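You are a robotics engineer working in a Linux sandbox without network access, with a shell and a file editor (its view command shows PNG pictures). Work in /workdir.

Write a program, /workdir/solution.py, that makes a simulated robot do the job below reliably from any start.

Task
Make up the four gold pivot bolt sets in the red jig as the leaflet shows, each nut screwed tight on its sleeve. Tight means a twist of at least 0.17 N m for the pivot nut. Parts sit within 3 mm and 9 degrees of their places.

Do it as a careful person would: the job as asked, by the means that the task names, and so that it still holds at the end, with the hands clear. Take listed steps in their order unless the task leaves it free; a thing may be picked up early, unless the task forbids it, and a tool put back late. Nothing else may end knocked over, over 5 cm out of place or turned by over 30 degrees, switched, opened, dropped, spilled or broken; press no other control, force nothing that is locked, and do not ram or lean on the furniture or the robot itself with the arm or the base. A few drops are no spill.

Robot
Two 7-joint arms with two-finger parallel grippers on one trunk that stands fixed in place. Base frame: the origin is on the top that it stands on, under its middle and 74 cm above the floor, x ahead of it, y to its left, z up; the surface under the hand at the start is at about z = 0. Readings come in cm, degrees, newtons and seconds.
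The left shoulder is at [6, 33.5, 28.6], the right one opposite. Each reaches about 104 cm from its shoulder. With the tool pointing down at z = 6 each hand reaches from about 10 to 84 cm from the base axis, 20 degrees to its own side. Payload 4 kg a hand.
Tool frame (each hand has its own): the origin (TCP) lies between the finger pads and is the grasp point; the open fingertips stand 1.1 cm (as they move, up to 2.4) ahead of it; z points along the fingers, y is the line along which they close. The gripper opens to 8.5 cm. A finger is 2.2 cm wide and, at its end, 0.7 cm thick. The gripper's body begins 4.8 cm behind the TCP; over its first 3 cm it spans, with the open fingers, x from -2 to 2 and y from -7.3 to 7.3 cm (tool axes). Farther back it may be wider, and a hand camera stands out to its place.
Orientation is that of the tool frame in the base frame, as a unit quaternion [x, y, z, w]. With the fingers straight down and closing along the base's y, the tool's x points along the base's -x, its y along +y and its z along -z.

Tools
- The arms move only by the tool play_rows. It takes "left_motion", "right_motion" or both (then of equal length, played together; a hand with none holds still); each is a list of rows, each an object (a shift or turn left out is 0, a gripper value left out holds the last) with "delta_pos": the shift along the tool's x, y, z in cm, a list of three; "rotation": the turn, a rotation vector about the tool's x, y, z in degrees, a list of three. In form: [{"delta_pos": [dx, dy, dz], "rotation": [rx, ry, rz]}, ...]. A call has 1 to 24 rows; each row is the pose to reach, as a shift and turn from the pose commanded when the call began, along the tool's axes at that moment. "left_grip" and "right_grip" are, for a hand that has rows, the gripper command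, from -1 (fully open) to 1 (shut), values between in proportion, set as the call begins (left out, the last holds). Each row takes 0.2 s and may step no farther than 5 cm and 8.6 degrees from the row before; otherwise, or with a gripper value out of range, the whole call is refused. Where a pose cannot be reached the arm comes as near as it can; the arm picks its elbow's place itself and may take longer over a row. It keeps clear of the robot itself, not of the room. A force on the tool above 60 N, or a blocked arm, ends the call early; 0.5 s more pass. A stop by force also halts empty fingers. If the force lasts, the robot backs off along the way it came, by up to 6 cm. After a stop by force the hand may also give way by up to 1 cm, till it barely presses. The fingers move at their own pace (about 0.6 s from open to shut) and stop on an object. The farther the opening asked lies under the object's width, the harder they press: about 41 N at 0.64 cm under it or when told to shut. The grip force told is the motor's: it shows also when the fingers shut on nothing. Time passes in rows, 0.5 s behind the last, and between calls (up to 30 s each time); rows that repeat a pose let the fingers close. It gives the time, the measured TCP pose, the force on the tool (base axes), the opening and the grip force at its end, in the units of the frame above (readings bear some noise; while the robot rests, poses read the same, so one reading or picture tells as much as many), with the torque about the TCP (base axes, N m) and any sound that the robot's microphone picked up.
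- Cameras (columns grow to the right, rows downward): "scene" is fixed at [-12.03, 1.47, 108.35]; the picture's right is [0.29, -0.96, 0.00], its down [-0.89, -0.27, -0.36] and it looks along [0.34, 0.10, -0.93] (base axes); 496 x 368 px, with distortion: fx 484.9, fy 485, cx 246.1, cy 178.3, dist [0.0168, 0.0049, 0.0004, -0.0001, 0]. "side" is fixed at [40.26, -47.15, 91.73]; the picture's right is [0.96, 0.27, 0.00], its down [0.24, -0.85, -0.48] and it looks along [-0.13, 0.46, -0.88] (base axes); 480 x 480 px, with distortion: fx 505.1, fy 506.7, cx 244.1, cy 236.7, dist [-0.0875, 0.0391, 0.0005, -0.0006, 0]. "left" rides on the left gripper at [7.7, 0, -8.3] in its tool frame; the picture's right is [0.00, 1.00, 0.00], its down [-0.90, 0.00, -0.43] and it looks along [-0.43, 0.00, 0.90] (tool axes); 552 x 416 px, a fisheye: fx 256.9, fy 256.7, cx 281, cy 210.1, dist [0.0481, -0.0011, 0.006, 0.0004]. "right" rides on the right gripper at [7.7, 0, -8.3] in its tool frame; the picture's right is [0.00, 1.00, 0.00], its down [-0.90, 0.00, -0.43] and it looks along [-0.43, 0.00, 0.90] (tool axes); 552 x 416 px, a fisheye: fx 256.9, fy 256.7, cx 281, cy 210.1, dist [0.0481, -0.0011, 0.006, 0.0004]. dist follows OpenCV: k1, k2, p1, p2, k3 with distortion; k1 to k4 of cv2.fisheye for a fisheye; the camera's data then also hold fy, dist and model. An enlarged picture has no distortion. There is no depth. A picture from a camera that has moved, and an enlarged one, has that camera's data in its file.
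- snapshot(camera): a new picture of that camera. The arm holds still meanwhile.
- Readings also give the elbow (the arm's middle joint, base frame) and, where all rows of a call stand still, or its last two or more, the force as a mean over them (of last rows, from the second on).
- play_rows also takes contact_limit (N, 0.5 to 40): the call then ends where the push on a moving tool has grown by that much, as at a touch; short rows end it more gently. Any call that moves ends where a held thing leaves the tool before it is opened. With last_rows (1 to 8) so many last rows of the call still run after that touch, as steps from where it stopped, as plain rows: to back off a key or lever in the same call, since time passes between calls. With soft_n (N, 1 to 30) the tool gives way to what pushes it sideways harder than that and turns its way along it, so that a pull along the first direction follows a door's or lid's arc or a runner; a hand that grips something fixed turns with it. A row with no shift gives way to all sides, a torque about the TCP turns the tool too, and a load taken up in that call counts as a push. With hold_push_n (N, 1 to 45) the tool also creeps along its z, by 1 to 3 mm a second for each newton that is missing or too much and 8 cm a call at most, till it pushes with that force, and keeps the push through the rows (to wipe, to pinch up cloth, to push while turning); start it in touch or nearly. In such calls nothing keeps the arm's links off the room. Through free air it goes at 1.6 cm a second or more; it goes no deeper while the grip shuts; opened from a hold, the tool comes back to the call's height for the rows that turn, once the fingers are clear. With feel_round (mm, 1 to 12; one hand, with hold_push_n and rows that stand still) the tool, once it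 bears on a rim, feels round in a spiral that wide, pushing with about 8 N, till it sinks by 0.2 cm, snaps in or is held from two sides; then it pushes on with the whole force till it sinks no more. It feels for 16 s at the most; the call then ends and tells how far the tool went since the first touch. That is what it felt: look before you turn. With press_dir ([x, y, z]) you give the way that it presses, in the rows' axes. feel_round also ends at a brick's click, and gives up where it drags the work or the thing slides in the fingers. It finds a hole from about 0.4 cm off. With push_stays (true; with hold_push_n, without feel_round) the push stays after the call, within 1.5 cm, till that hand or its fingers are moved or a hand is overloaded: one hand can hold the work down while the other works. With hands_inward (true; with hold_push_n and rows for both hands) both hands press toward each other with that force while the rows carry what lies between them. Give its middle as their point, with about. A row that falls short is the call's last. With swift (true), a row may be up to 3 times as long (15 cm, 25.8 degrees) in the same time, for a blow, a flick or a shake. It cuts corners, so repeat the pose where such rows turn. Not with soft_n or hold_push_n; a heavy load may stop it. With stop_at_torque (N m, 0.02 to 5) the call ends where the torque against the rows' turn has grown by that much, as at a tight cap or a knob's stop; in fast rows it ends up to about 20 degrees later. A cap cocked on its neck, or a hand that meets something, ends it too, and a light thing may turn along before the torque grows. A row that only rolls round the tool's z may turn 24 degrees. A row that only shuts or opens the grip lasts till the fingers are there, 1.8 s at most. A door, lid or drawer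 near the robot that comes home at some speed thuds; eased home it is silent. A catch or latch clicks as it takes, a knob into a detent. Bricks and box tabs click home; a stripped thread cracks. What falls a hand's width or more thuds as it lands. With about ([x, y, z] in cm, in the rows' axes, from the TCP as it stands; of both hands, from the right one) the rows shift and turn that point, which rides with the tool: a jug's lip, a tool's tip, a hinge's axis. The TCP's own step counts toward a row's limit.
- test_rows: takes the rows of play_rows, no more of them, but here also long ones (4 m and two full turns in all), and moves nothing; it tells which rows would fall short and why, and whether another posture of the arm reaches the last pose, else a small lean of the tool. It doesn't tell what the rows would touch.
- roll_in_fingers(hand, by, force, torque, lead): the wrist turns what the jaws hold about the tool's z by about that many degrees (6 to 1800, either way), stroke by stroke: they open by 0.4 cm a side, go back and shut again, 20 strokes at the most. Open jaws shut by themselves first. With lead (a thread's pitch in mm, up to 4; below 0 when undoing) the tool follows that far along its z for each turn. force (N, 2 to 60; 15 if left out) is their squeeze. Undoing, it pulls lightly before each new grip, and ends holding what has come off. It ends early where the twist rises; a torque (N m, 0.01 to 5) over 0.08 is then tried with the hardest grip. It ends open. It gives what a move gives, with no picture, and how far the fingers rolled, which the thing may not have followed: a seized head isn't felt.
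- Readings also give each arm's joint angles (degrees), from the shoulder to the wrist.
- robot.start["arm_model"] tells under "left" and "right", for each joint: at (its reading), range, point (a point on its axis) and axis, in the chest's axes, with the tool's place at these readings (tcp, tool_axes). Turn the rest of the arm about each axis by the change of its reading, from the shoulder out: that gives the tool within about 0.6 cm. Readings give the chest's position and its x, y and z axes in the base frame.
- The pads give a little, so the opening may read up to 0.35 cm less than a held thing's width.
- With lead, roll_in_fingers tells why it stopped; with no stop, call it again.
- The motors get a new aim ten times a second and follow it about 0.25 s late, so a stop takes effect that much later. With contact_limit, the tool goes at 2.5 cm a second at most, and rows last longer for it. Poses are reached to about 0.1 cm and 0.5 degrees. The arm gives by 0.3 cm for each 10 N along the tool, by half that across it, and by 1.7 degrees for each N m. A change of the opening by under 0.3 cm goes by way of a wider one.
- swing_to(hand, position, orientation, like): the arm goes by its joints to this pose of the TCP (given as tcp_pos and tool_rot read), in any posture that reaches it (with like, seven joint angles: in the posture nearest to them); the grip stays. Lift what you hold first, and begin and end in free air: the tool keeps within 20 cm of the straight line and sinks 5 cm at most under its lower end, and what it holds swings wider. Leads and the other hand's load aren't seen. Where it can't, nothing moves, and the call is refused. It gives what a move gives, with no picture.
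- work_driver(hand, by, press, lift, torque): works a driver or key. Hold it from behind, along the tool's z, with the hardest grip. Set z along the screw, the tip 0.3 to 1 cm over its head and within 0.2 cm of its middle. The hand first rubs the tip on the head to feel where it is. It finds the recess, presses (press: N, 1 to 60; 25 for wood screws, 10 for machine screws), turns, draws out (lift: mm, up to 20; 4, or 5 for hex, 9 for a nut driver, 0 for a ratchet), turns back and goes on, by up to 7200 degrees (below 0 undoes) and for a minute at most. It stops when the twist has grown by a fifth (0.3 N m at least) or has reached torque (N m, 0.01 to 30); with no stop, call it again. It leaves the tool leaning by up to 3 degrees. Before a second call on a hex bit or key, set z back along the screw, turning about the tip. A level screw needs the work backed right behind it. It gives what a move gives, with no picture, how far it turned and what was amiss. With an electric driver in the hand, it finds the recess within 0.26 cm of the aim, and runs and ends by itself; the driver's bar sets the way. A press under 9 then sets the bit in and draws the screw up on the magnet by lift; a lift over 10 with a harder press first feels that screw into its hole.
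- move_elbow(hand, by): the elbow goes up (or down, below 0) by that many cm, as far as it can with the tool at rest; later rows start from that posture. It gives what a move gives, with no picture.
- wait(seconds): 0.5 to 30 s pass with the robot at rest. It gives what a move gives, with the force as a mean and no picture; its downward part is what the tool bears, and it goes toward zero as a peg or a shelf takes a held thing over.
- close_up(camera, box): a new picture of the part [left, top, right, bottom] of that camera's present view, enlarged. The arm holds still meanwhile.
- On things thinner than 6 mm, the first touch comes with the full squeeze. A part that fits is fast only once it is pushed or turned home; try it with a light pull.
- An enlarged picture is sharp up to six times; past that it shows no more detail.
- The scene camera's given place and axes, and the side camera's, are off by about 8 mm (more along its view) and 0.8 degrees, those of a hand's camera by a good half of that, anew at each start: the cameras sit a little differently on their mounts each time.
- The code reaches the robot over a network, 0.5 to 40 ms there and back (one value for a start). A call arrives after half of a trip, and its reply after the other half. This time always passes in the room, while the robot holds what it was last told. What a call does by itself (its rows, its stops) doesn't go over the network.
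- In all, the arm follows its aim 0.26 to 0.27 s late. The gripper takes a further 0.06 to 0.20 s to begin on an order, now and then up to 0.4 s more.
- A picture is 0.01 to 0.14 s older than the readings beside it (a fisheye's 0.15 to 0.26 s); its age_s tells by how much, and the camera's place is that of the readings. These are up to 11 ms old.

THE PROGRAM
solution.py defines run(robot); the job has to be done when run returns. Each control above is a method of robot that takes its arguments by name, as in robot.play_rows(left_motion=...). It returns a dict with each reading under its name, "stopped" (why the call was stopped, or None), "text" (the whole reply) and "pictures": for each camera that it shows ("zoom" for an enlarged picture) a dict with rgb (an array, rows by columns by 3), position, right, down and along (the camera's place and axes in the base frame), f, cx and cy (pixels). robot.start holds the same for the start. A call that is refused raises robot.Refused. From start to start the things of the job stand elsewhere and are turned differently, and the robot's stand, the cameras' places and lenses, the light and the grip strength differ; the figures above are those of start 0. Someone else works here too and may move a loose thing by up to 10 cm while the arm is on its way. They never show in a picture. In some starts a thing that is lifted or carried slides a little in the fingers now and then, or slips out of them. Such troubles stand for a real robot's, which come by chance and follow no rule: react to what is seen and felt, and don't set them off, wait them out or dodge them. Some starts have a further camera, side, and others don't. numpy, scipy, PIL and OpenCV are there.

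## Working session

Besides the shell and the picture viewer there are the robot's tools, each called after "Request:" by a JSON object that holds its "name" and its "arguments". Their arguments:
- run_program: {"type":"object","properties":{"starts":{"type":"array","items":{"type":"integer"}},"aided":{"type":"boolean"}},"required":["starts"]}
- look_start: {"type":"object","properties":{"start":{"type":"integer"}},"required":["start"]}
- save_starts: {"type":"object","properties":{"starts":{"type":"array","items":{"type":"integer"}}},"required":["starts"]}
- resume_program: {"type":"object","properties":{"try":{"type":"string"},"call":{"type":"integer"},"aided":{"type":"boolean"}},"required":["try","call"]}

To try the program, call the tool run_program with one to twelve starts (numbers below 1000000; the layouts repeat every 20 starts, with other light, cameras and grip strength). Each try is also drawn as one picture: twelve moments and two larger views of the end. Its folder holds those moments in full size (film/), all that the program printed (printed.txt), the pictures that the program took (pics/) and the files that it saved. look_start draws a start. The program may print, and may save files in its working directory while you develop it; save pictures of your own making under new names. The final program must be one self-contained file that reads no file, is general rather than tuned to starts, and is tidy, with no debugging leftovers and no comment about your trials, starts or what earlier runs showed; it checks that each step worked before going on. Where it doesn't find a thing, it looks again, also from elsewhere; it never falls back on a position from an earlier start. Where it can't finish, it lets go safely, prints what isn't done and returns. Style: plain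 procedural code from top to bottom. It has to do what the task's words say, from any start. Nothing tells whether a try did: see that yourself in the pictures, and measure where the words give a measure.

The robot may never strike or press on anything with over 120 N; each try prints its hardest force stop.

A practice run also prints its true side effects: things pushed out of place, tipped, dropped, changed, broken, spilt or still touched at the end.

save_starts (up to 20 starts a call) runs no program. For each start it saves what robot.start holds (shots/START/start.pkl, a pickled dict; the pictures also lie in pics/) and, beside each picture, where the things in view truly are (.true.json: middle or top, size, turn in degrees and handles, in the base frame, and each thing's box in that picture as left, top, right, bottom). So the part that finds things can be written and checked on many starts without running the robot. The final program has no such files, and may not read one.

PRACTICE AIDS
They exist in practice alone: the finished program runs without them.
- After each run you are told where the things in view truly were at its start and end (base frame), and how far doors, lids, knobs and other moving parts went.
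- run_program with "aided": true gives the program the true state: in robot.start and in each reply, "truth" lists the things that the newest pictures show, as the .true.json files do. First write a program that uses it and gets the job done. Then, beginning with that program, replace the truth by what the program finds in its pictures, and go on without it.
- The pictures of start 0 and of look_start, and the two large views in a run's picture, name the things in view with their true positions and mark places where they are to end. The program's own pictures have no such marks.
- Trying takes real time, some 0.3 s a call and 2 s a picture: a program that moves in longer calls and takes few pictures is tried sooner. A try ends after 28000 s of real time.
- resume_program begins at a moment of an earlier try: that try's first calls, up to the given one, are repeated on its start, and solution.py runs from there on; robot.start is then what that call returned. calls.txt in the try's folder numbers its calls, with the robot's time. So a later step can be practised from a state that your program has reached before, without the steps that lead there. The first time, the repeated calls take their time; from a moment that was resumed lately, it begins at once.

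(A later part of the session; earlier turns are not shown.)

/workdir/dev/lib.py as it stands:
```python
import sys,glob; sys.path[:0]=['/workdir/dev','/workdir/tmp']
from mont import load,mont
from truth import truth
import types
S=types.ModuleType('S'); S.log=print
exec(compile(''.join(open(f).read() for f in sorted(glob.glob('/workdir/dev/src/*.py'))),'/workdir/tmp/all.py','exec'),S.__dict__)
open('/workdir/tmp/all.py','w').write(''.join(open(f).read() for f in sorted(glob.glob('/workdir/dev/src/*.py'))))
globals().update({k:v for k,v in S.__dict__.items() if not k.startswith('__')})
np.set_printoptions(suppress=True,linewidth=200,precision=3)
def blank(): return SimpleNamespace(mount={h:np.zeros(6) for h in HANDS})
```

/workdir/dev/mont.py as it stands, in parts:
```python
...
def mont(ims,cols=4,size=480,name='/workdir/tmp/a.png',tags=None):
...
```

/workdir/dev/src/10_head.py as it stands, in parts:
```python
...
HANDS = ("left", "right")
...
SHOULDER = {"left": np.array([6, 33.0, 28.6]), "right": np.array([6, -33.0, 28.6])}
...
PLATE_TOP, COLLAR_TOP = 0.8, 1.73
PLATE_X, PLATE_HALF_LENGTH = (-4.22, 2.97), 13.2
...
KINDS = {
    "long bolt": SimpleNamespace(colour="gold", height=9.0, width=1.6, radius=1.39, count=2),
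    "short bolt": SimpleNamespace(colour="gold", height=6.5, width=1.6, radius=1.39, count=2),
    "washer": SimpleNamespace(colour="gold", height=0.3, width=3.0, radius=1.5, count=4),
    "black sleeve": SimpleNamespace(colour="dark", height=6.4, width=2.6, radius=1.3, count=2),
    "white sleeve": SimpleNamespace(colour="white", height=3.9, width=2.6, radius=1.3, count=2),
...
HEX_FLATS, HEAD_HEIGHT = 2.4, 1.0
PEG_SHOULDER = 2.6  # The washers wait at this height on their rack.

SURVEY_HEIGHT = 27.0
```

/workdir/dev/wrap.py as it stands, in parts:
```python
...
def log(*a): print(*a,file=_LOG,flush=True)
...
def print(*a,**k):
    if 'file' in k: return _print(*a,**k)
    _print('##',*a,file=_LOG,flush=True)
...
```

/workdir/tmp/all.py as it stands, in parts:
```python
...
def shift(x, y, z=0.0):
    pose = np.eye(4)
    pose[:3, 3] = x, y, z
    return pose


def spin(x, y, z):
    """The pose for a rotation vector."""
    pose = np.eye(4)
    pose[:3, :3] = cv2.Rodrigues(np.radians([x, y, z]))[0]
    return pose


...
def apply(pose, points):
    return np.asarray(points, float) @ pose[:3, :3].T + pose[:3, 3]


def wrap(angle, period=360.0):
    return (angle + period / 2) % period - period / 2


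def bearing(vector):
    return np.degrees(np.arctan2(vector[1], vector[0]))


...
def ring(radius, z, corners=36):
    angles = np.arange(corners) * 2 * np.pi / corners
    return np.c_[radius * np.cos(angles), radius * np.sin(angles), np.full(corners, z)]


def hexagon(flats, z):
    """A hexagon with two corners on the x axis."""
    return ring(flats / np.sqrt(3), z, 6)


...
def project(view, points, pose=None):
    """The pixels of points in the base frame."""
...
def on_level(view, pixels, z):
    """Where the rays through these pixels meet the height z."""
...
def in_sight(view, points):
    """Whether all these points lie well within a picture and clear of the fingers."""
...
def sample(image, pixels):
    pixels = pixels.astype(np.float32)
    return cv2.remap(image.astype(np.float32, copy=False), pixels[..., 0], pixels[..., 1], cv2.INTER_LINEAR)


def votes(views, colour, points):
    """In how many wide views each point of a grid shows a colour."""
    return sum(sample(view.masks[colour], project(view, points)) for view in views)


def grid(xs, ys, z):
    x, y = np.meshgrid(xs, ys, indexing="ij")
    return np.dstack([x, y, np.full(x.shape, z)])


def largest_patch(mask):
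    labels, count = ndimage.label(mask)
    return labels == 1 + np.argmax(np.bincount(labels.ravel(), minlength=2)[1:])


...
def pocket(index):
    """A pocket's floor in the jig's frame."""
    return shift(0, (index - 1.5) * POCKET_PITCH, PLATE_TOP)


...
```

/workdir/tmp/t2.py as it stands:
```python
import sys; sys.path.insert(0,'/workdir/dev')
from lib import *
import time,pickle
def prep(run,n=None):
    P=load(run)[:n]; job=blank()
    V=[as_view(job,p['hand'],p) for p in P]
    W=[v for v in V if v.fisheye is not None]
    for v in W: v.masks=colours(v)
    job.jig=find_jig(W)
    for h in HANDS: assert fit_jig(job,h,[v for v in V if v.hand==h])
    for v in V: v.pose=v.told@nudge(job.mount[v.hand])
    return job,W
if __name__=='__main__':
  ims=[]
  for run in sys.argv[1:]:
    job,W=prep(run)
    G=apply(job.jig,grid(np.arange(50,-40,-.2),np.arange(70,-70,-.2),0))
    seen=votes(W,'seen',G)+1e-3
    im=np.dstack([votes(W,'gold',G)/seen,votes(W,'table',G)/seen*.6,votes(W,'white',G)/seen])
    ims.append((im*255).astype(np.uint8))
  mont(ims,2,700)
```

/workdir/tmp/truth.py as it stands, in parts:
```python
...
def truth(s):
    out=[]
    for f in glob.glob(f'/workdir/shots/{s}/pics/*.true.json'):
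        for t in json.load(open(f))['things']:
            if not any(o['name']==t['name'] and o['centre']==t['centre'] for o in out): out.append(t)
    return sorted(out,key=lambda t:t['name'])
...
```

View /workdir/tmp/a.png

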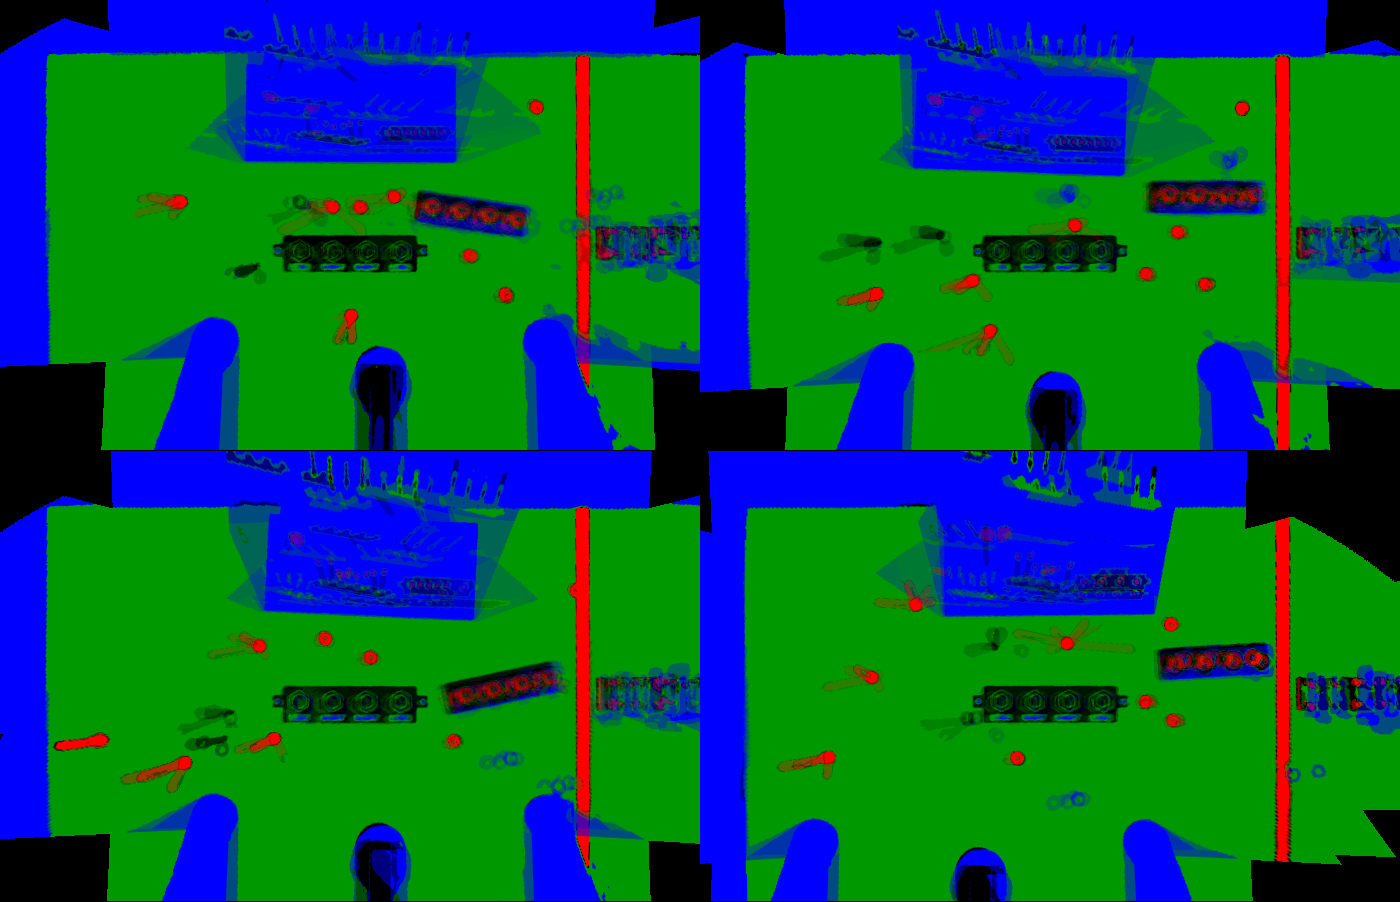

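```bash
cd /workdir; python3 - <<'E'
f='dev/src/10_head.py'; s=open(f).read()
s=s.replace('''SURVEY_HEIGHT''','''LEAFLET_WIDTH, LEAFLET_HEIGHT, LEAFLET_LEAN, LEAFLET_DEPTH = 42.5, 31.0, 30.0, 19.5

SURVEY_HEIGHT''',1)
open(f,'w').write(s)
E
cat > dev/src/50_room.py <<'E'
# ---------------------------------------------------------------- what is in the way

def block(pose, half_sizes, rounding=0.0):
    """An obstacle: a box about a pose, widened all round its z by rounding. It can so be a cylinder too."""
    return SimpleNamespace(pose=pose, half_sizes=np.array(half_sizes, float), rounding=rounding)


def distance(obstacle, points):
    beyond = np.abs((points - obstacle.pose[:3, 3]) @ obstacle.pose[:3, :3]) - obstacle.half_sizes
    across = (np.linalg.norm(np.maximum(beyond[..., :2], 0), axis=-1) + np.minimum(beyond[..., :2].max(axis=-1), 0)
              - obstacle.rounding)
    along = beyond[..., 2]
    return np.hypot(np.maximum(across, 0), np.maximum(along, 0)) + np.minimum(np.maximum(across, along), 0)


def robot_blocks():
    """The arms' columns and the foot and pole of the head."""
    columns = [block(shift(*SHOULDER[hand][:2], 17), (0, 0, 17), 5.0) for hand in HANDS]
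    return columns + [block(shift(-3.5, 0, 6), (0, 0, 6), 6.0), block(shift(-9, 0, 40), (0, 0, 40), 3.0)]


def leaflet_blocks(jig, points, paper):
    """The leaning leaflet and its stand, from a mask of the paper on a grid in the jig's frame."""
    columns = np.flatnonzero(paper.any(axis=0))
    if len(columns) < 50:
        return []
    front = points[paper.argmax(axis=0)[columns], columns]
    front = front[front[:, 0] < np.median(front[:, 0]) + 2.5]
    dx, dy, x, y = cv2.fitLine(front[:, :2].astype(np.float32), cv2.DIST_L1, 0, 0.01, 0.001).ravel()
    middle = (front[0, 1] + front[-1, 1]) / 2
    foot = jig @ shift(x + (middle - y) * dx / dy, middle) @ spin(0, 0, wrap(bearing((dx, dy)) - 90, 180))
    sheet = foot @ spin(0, LEAFLET_LEAN, 0) @ shift(1, 0, LEAFLET_HEIGHT / 2)
    return [block(sheet, (1.2, LEAFLET_WIDTH / 2, LEAFLET_HEIGHT / 2)),
            block(foot @ shift(LEAFLET_DEPTH / 2, 0), (LEAFLET_DEPTH / 2, LEAFLET_WIDTH / 2, 0.6)),
            block(foot @ shift(LEAFLET_DEPTH - 5, 0), (5, LEAFLET_WIDTH / 2 - 2, 16))]


def find_room(job, views):
    """Map the walls, the leaflet, the racks and the yellow tape from where the views show no bare table."""
    cell = 0.25
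    points = grid(np.arange(-45, 55, cell), np.arange(-85, 75, cell), 0)
    places = apply(job.jig, points)
    seen = votes(views, "seen", places)
    share = {colour: votes(views, colour, places) / np.maximum(seen, 1) for colour in ("table", "white", "gold")}
    bare = ndimage.binary_opening(share["table"] > 0.6, np.ones((9, 9)))
    back, left = points[bare.sum(axis=1) > 10 / cell, 0, 0].max(), points[0, bare.sum(axis=0) > 10 / cell, 1].max()
    job.walls = [block(job.jig @ shift(back + 50.3, 0), (50, 300, 300)),
                 block(job.jig @ shift(0, left + 50.3), (300, 50, 300))]
    covered = (seen > 0.9) & (points[..., 0] < back - 1) & (points[..., 1] < left - 1) & (places[..., 0] > 13)

    paper = ndimage.binary_closing(covered & (share["white"] > 0.5) & (share["table"] < 0.3), iterations=4)
    paper = largest_patch(ndimage.binary_opening(ndimage.binary_fill_holes(paper), np.ones((33, 33))))
    job.leaflet = leaflet_blocks(job.jig, points, paper)

    tape = places[largest_patch(share["gold"] > 0.7)][:, :2].astype(np.float32)
    long_enough = len(tape) > 0 and np.ptp(tape, axis=0).max() > 15
    job.tape = cv2.fitLine(tape, cv2.DIST_HUBER, 0, 0.01, 0.001).reshape(2, 2) if long_enough else None

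    things = covered & (share["table"] < 0.5) & ~ndimage.binary_dilation(paper, iterations=4)
    things &= off_tape(job, places) > 1.7
    things = ndimage.binary_fill_holes(ndimage.binary_closing(things, iterations=2))
    labels, count = ndimage.label(ndimage.distance_transform_edt(things) > 2 / cell)
    job.racks = []
    for label in range(1, count + 1):
        middle, size, angle = cv2.minAreaRect(places[labels == label][:, :2].astype(np.float32))
        pose = shift(*middle) @ spin(0, 0, angle)
        if max(size) > 8 and all(distance(known, pose[:3, 3]) > 3 for known in job.leaflet + jig_blocks(job)):
            job.racks.append(block(pose, (size[0] / 2 + 2, size[1] / 2 + 2, 5.5)))
    log("room", back, left, [b.pose[:2, 3].round(1) for b in job.leaflet[1:2]], [(b.pose[:2, 3].round(1), b.half_sizes.round(1)) for b in job.racks])  # DEV


def off_tape(job, places):
    """How far places on the table lie from the middle of the tape."""
    if job.tape is None:
        return np.full(places.shape[:-1], np.inf)
    (dx, dy), origin = job.tape
    return np.abs((places[..., :2] - origin) @ [dy, -dx])


def jig_blocks(job):
    plate = block(job.jig @ shift(np.mean(PLATE_X), 0), (np.ptp(PLATE_X) / 2, PLATE_HALF_LENGTH, PLATE_TOP))
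    ears = block(job.jig, (1.2, PLATE_HALF_LENGTH + 2.1, PLATE_TOP + 0.3))
    collars = [block(job.jig @ pocket(k), (0, 0, COLLAR_TOP - PLATE_TOP), 2.1) for k in range(4)]
    return [plate, ears] + collars


E
cat > dev/src/55_parts.py <<'E'
# ---------------------------------------------------------------- finding the parts

def part_shape(kind):
    """A part as convex solids, see-through bores and further rims on its top."""
    height, radius = KINDS[kind].height, KINDS[kind].width / 2
    if "bolt" in kind:
        head = np.vstack([hexagon(HEX_FLATS, 0.1), hexagon(HEX_FLATS, HEAD_HEIGHT), ring(1.15, 0)])
        shank = np.vstack([ring(radius, HEAD_HEIGHT), ring(radius, height - 0.13), ring(radius - 0.13, height)])
        return SimpleNamespace(solids=[head, shank], bores=[], rims=[])
    if kind == "nut":
        body = np.vstack([hexagon(HEX_FLATS, 0.12), hexagon(HEX_FLATS, height - 0.12), ring(1.15, 0),
                          ring(1.15, height)])
        return SimpleNamespace(solids=[body], bores=[(ring(0.7, height - 0.13), ring(0.7, 0.13))], rims=[])
    body = np.vstack([ring(radius, 0.02), ring(radius, height - 0.02)])
    if kind == "washer":
        return SimpleNamespace(solids=[body], bores=[(ring(0.85, height), ring(0.85, 0))], rims=[])
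    return SimpleNamespace(solids=[body], bores=[], rims=[ring(0.87, height - 0.1)])


def middle_of(part):
    return apply(part.pose, [0, 0, KINDS[part.kind].height / 2])


def is_upright(part):
    return part.pose[2, 2] > 0.9


def part_blocks(part):
    kind = KINDS[part.kind]
    body = block(part.pose @ shift(0, 0, kind.height / 2), (0, 0, kind.height / 2), kind.width / 2)
    foot = min(kind.height, 1.2) / 2
    return [body, block(part.pose @ shift(0, 0, foot), (0, 0, foot), kind.radius)]


def resting_poses(kind, heading):
    """The ways a part can rest about the origin: standing, or fallen with its length along heading."""
    if kind == "washer":
        return [shift(0, 0, PEG_SHOULDER), np.eye(4)]
    height = KINDS[kind].height
    droop = np.degrees(0.4 / (height - HEAD_HEIGHT)) if "bolt" in kind else 0
    fallen = shift(-height / 2, 0, 1.25) @ spin(0, 90 + droop, 0) @ spin(0, 0, 30)
    turns = (0, 180) if "bolt" in kind else (0, 45, 90, 135)
    return [np.eye(4)] + [spin(0, 0, heading + turn) @ fallen for turn in turns]


def silhouette(view, part):
    """A part's mask in a window of a wide view, and that window; None where it is not wholly in sight."""
    solids = [apply(part.pose, solid) for solid in part.shape.solids]
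    if not in_sight(view, np.vstack(solids)):
        return None
    solids = [project(view, solid) for solid in solids]
    low = np.maximum(np.vstack(solids).min(axis=0) - 7, 0).astype(int)
    high = np.minimum(np.vstack(solids).max(axis=0) + 8, view.rgb.shape[1::-1]).astype(int)
    mask = np.zeros((high - low)[::-1], np.uint8)
    for pixels in solids:
        cv2.fillConvexPoly(mask, cv2.convexHull(((pixels - low) * 16).astype(np.int32)), 1, shift=4)
    return mask > 0, np.s_[low[1]:high[1], low[0]:high[0]]


def likeness(view, part):
    """How well a part's silhouette matches a patch of its colour that no other part explains, from 0 to 1."""
    drawn = silhouette(view, part)
    if drawn is None:
        return None
    mask, window = drawn
    patch = view.patches[KINDS[part.kind].colour][window]
    near = cv2.dilate(mask.astype(np.uint8), np.ones((11, 11))) > 0
    return (mask & patch).sum() / (mask | (patch & near)).sum()


def part_patches(job, view):
    """The masks of the parts' colours with holes filled and the tape taken out."""
    gold = view.masks["gold"].copy()
    pixels = np.argwhere(gold)[:, ::-1]
    places = on_level(view, pixels, 0)
    taped = off_tape(job, places) < 2.0
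    if taped.any():
        along = np.outer([-6, -4.5, -3.2, 3.2, 4.5, 6], [*job.tape[0], 0])
        logs = np.log(cv2.GaussianBlur(view.rgb, (0, 0), 0.7) + 25)
        others = project(view, places[taped, None] + along)
        u, v = pixels[taped].T
        alike = np.abs(sample(logs, others) - logs[v, u][:, None]).max(axis=2) < 0.16
        gold[v, u] = alike.sum(axis=1) < 2
    masks = {"gold": gold, "dark": view.masks["dark"], "white": view.masks["white"]}
    return {colour: ndimage.binary_opening(ndimage.binary_fill_holes(ndimage.binary_closing(mask)), iterations=2)
            for colour, mask in masks.items()}


def guesses(view):
    """Parts that might account for the coloured patches in one wide view."""
    found = []
    for colour, patches in view.patches.items():
        labels, count = ndimage.label(patches)
        for label in range(1, count + 1):
            pixels = np.argwhere(labels == label)[:, ::-1]
            places = on_level(view, pixels, 1.2)
            if len(pixels) < 30 or np.ptp(places, axis=0).max() > 22:
                continue
            heading = bearing(np.linalg.eigh(np.cov(places[:, :2].T))[1][:, 1])
            for kind in [kind for kind in KINDS if KINDS[kind].colour == colour]:
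                shape = part_shape(kind)
                for pose in resting_poses(kind, heading):
                    part = SimpleNamespace(kind=kind, shape=shape, pose=pose)
                    if centre_on(view, part, pixels.mean(axis=0)) and (likeness(view, part) or 0) > 0.5:
                        found.append(part)
    return found


def centre_on(view, part, pixel):
    """Slide a part over the table till its silhouette's centre is at a pixel."""
    level = middle_of(part)[2]
    target = on_level(view, pixel, level)
    part.pose = shift(*(target - middle_of(part))) @ part.pose
    drawn = silhouette(view, part)
    if drawn is None:
        return False
    mask, (rows, columns) = drawn
    centre = np.argwhere(mask).mean(axis=0)[::-1] + [columns.start, rows.start]
    part.pose = shift(*(target - on_level(view, centre, level))) @ part.pose
    return True


def may_rest_there(job, part):
    foot = middle_of(part) * [1, 1, 0]
    if any(distance(obstacle, foot) < 0.3 for obstacle in job.walls + job.leaflet + robot_blocks()) or foot[0] < -8:
        return False
    if any(np.hypot(*(fitted.pose[:2, 3] - foot[:2])) < 2 for stack in job.stacks for fitted in stack):
        return False
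    on_rack = any(distance(rack, foot) < -1 for rack in job.racks)
    if part.pose[2, 3] > 2:
        return on_rack
    return KINDS[part.kind].colour == "gold" and not on_rack or not (on_rack or distance(jig_blocks(job)[0], foot) < 0)


def find_parts(job, views):
    """The loose parts that several wide views agree on, the surest first."""
    def agreement(part):
        scores = sorted((s for s in (likeness(view, part) for view in views) if s is not None), reverse=True)
        return np.mean((scores + [0.45, 0.45, 0.45])[:3]) + (0.0 if is_upright(part) else -0.06) - (0.05 if part.kind == "washer" and part.pose[2, 3] < 1 else 0)

    def explain(part):
        for view in views:
            drawn = silhouette(view, part)
            if drawn is not None:
                for patches in view.patches.values():
                    patches[drawn[1]] &= ~ndimage.binary_dilation(drawn[0])

    for view in views:
        view.patches = part_patches(job, view)
    for stack in job.stacks:
        for part in stack:
            explain(part)
    waiting = [part for view in views for part in guesses(view) if may_rest_there(job, part)]
    for part in waiting:
        part.score = agreement(part)
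    parts = []
    while waiting:
        best = max(waiting, key=lambda part: part.score)
        if best.score < 0.5:
            break
        score = agreement(best)
        if score < best.score - 0.01:
            best.score = score
            continue
        parts.append(best)
        explain(best)
        waiting = [part for part in waiting if min(distance(b, middle_of(part)) for b in part_blocks(best)) > 0.5]
    return parts


E
cat > tmp/t3.py <<'E'
from t2 import *
def report(parts,T):
    T=[dict(t) for t in T]
    for t in T: t['kind']=t['name'].replace('pivot ','')
    out=[]
    for p in parts:
        m=middle_of(p); t=min(T,key=lambda t:np.linalg.norm(m-t['centre'])); d=np.linalg.norm(m-t['centre'])
        ok=t['kind']==p.kind and d<.8
        if ok: t['hit']=1
        out.append(f"{p.kind[:2]} {p.score:.2f}/{d:.1f}" if ok else f"\n  FALSE {p.kind} {m.round(1)} up={is_upright(p)} {p.score:.2f} near {t['kind']} {d:.1f}\n")
    print(*out); print('  MISSED',[(t['kind'],t['centre']) for t in T if 'hit' not in t])
if __name__=='__main__':
  ims=[]
  for run in sys.argv[1:]:
    job,W=prep(run); job.stacks=[[]]*4; t=time.time()
    find_room(job,W); t1=time.time(); parts=find_parts(job,W); print(run,round(t1-t,1),round(time.time()-t1,1))
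    report(parts,truth(int(run.split('start')[1])%20))
    for v in (W[1],W[3],W[6]):
        im=v.rgb.astype(np.uint8).copy()
        for b in job.leaflet[:1]+job.racks+robot_blocks():
            c=np.array([[x,y,z] for x in(-1,1) for y in(-1,1) for z in(-1,1)])*b.half_sizes
            pts=[c[i]+(c[j]-c[i])*k for i in range(8) for j in range(i) if bin(i^j).count('1')==1 for k in np.linspace(0,1,30)] if not b.rounding else np.vstack([ring(b.rounding,s*b.half_sizes[2]) for s in(-1,0,1)])
            for u in project(v,apply(b.pose,pts)): cv2.circle(im,tuple(map(int,u.round())),0,(0,255,0),1)
        ims.append(im)
  mont(ims[:6],3,600)
E
python3 tmp/t3.py 008_start{5,9,16,18} | grep -v fit_jig
```

```text
room 39.25 60.75 [array([51.6,  5.7])] [(array([ 23.6, -60.8]), array([10.5, 17.7,  5.5])), (array([ 31.2, -18. ]), array([11.2,  3.3,  5.5])), (array([ 51.6, -72.2]), array([9.8, 6.3, 5.5]))]
008_start5 1.1 2.3
wa 0.90/0.1 wa 0.90/0.1 wa 0.90/0.1 wa 0.88/0.1 nu 0.83/0.1 lo 0.83/0.1 sh 0.82/0.1 nu 0.82/0.1 sh 0.81/0.2 nu 0.81/0.1 nu 0.78/0.1 
  FALSE nut [ 37.  -40.4   0.6] up=True 0.75 near white sleeve 3.8
 lo 0.75/0.3 wh 0.66/0.1 bl 0.60/0.3 wh 0.59/0.3 bl 0.58/0.1
  MISSED []
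room 39.0 60.75 [array([54.7,  7. ])] [(array([ 26.2, -65.9]), array([13.1, 17.6,  5.5])), (array([ 39.7, -30.2]), array([ 3.4, 11.5,  5.5])), (array([ 56. , -77.2]), array([9.5, 6.3, 5.5]))]
008_start9 1.2 1.9
wa 0.92/0.1 wa 0.90/0.1 wh 0.90/0.2 wa 0.89/0.1 wa 0.89/0.2 wh 0.88/0.1 lo 0.85/0.1 sh 0.83/0.1 sh 0.81/0.1 nu 0.80/0.1 nu 0.79/0.1 nu 0.74/0.2 lo 0.72/0.2 bl 0.72/0.1 bl 0.70/0.1 nu 0.65/0.2 
  FALSE white sleeve [ 37.  -24.1   1.9] up=True 0.57 near washer 3.7

  MISSED []
room 39.0 60.75 [array([56.1,  1.5])] [(array([ 28. , -60.9]), array([17.6, 10.8,  5.5])), (array([ 31.7, -24.3]), array([ 3.2, 11.2,  5.5])), (array([ 56.5, -72.3]), array([6.3, 9.8, 5.5]))]
008_start16 0.8 1.5
wa 0.91/0.1 wa 0.89/0.1 wa 0.88/0.1 wa 0.85/0.1 nu 0.83/0.1 nu 0.83/0.1 sh 0.82/0.1 lo 0.80/0.1 lo 0.75/0.3 nu 0.75/0.1 nu 0.71/0.2 bl 0.60/0.2 wh 0.56/0.4 sh 0.55/0.4 bl 0.53/0.5
  MISSED [('white sleeve', [14.3, -34.8, 1.9])]
room 38.75 61.0 [array([ 61.3, -13.9])] [(array([ 33.4, -80.8]), array([17.6, 10.9,  5.5])), (array([ 42.1, -46.6]), array([ 3.3, 10.9,  5.5]))]
008_start18 0.8 1.3
nu 0.86/0.2 wa 0.85/0.4 nu 0.81/0.2 sh 0.80/0.1 wa 0.80/0.2 wa 0.79/0.1 nu 0.79/0.1 lo 0.78/0.2 sh 0.78/0.2 nu 0.78/0.1 lo 0.76/0.1 bl 0.75/0.2 bl 0.69/0.3 wa 0.66/0.2 wh 0.55/0.6 
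  FALSE nut [ 22.4 -60.2   0.6] up=True 0.51 near white sleeve 2.6

  MISSED [('white sleeve', [20.9, -61.9, 1.9])]
```

View /workdir/tmp/a.png

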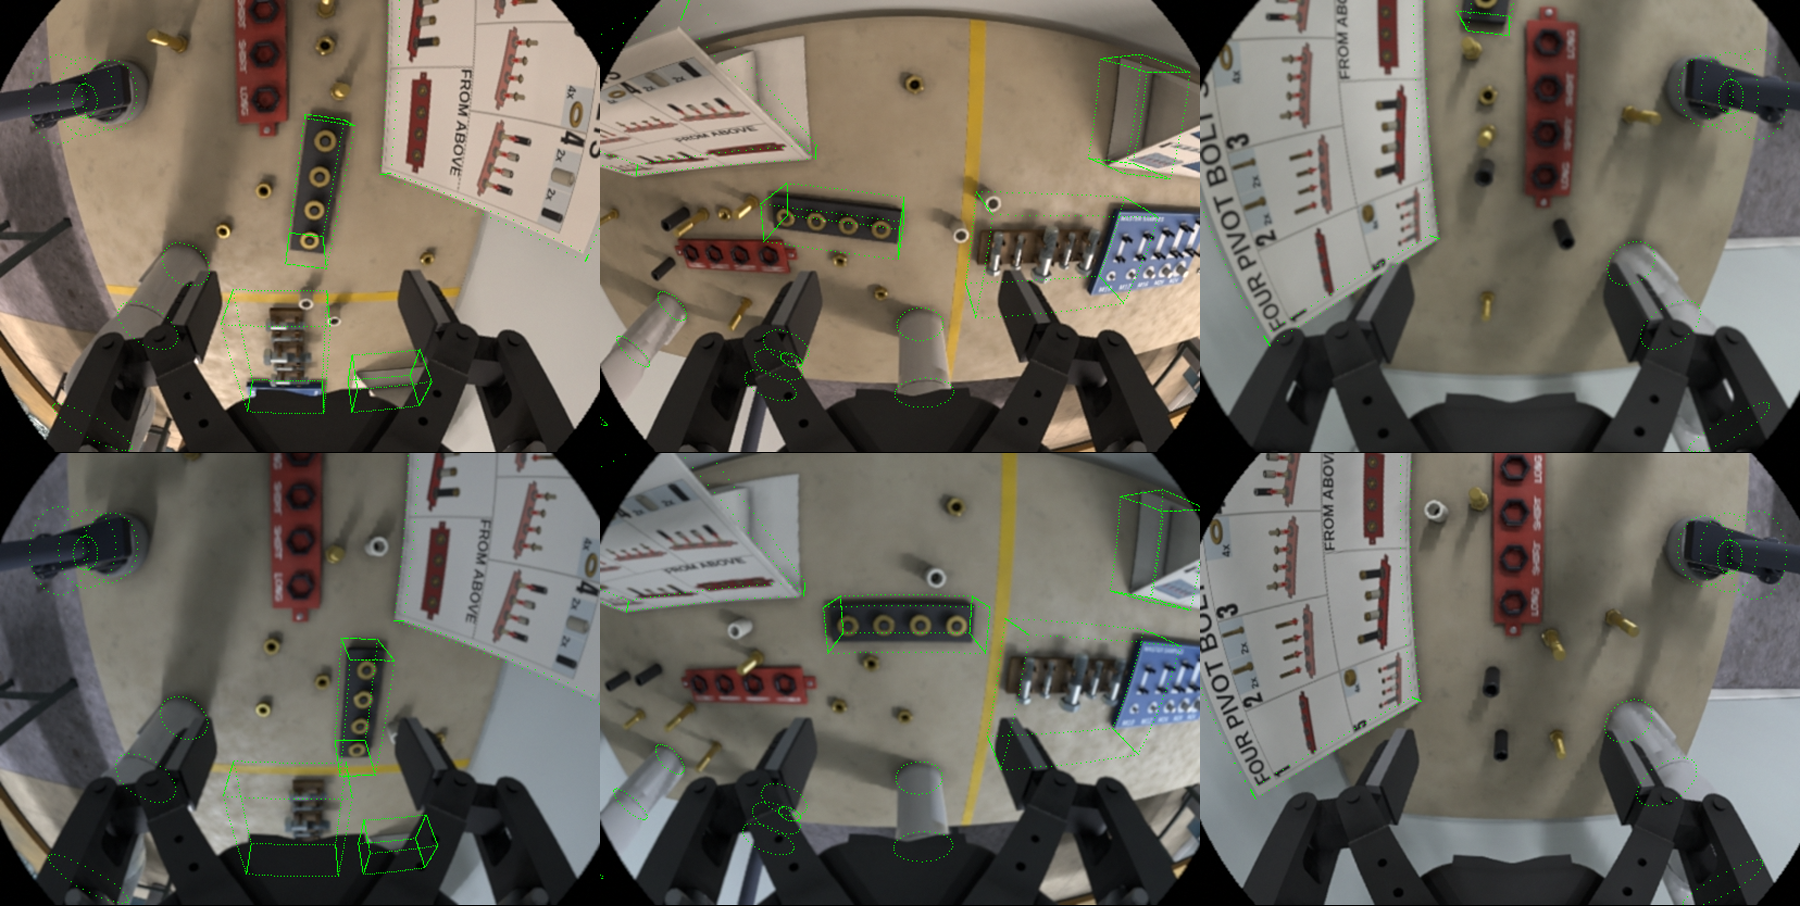

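```bash
cd /workdir && ls -la . dev dev/src tmp runs && wc -l dev/src/*.py
```

```text
.:
total 56
drwxr-xr-x  9 agent agent  4096 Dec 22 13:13 .
drwxr-xr-x 22 root  root   4096 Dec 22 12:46 ..
drwxr-xr-x  2 agent agent  4096 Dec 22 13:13 __pycache__
drwxr-xr-x  3 agent agent  4096 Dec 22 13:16 dev
drwxr-xr-x  2 agent agent  4096 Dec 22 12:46 pics
drwxr-xr-x 12 agent agent  4096 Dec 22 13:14 runs
drwxr-xr-x 22 agent agent  4096 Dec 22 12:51 shots
-rw-r--r--  1 agent agent 13122 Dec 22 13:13 solution.py
drwxr-xr-x  3 agent agent  4096 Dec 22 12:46 start0
drwxr-xr-x  2 agent agent  4096 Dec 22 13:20 tmp

dev:
total 64
drwxr-xr-x 3 agent agent 4096 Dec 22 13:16 .
drwxr-xr-x 9 agent agent 4096 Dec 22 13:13 ..
-rw-r--r-- 1 agent agent 2621 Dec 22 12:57 ba.py
-rw-r--r-- 1 agent agent 3338 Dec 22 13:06 base.py
-rwxr-xr-x 1 agent agent  196 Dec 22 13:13 build
-rw-r--r-- 1 agent agent  729 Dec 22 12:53 e1.py
-rw-r--r-- 1 agent agent 1301 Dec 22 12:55 e2.py
-rw-r--r-- 1 agent agent 1453 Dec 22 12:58 e3.py
-rw-r--r-- 1 agent agent 1041 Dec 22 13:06 e4.py
-rw-r--r-- 1 agent agent 2084 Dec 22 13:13 e5.py
-rw-r--r-- 1 agent agent 2754 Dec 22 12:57 jigfit.py
-rwxr-xr-x 1 agent agent  259 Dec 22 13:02 lg
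-rw-r--r-- 1 agent agent  624 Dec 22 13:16 lib.py
-rw-r--r-- 1 agent agent 1136 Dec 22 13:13 mont.py
drwxr-xr-x 2 agent agent 4096 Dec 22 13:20 src
-rw-r--r-- 1 agent agent 2720 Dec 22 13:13 wrap.py

dev/src:
total 52
drwxr-xr-x 2 agent agent 4096 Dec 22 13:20 .
drwxr-xr-x 3 agent agent 4096 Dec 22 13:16 ..
-rw-r--r-- 1 agent agent 1946 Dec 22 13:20 10_head.py
-rw-r--r-- 1 agent agent 1582 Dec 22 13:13 20_geom.py
-rw-r--r-- 1 agent agent 3009 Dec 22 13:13 30_arm.py
-rw-r--r-- 1 agent agent 3232 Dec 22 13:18 40_cam.py
-rw-r--r-- 1 agent agent 8959 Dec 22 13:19 45_see.py
-rw-r--r-- 1 agent agent 4835 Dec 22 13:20 50_room.py
-rw-r--r-- 1 agent agent 7639 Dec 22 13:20 55_parts.py

runs:
total 48
drwxr-xr-x 12 agent agent 4096 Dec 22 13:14 .
drwxr-xr-x  9 agent agent 4096 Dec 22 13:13 ..
drwxr-xr-x  4 agent agent 4096 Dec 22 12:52 002_start0
drwxr-xr-x  4 agent agent 4096 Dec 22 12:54 003_start0
drwxr-xr-x  4 agent agent 4096 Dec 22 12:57 004_start0
drwxr-xr-x  4 agent agent 4096 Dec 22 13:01 005_start0
drwxr-xr-x  3 agent agent 4096 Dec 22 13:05 006_start0
drwxr-xr-x  4 agent agent 4096 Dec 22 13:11 007_start0
drwxr-xr-x  4 agent agent 4096 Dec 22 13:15 008_start16
drwxr-xr-x  4 agent agent 4096 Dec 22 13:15 008_start18
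drwxr-xr-x  4 agent agent 4096 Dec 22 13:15 008_start5
drwxr-xr-x  4 agent agent 4096 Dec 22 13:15 008_start9

tmp:
total 6764
drwxr-xr-x 2 agent agent    4096 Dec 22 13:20 .
drwxr-xr-x 9 agent agent    4096 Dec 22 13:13 ..
-rw-r--r-- 1 agent agent 2302325 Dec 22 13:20 a.png
-rw-r--r-- 1 agent agent   31202 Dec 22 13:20 all.py
-rw-r--r-- 1 agent agent     232 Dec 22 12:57 cal0.npy
-rw-r--r-- 1 agent agent     320 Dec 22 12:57 cal0b.npy
-rw-r--r-- 1 agent agent     682 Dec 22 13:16 f.py
-rw-r--r-- 1 agent agent     503 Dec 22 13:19 job008_start16.pkl
-rw-r--r-- 1 agent agent     503 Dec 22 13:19 job008_start18.pkl
-rw-r--r-- 1 agent agent     503 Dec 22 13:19 job008_start5.pkl
-rw-r--r-- 1 agent agent     503 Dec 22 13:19 job008_start9.pkl
-rw-r--r-- 1 agent agent    1772 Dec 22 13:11 room.py
-rw-r--r-- 1 agent agent 2247565 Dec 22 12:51 scenes0.png
-rw-r--r-- 1 agent agent 2281184 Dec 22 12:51 scenes1.png
-rw-r--r-- 1 agent agent    1104 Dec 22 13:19 t1.py
-rw-r--r-- 1 agent agent     769 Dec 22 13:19 t2.py
-rw-r--r-- 1 agent agent    1452 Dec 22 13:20 t3.py
-rw-r--r-- 1 agent agent     847 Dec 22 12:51 truth.py
   45 dev/src/10_head.py
   57 dev/src/20_geom.py
   72 dev/src/30_arm.py
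   67 dev/src/40_cam.py
  184 dev/src/45_see.py
   86 dev/src/50_room.py
  170 dev/src/55_parts.py
  681 total
```

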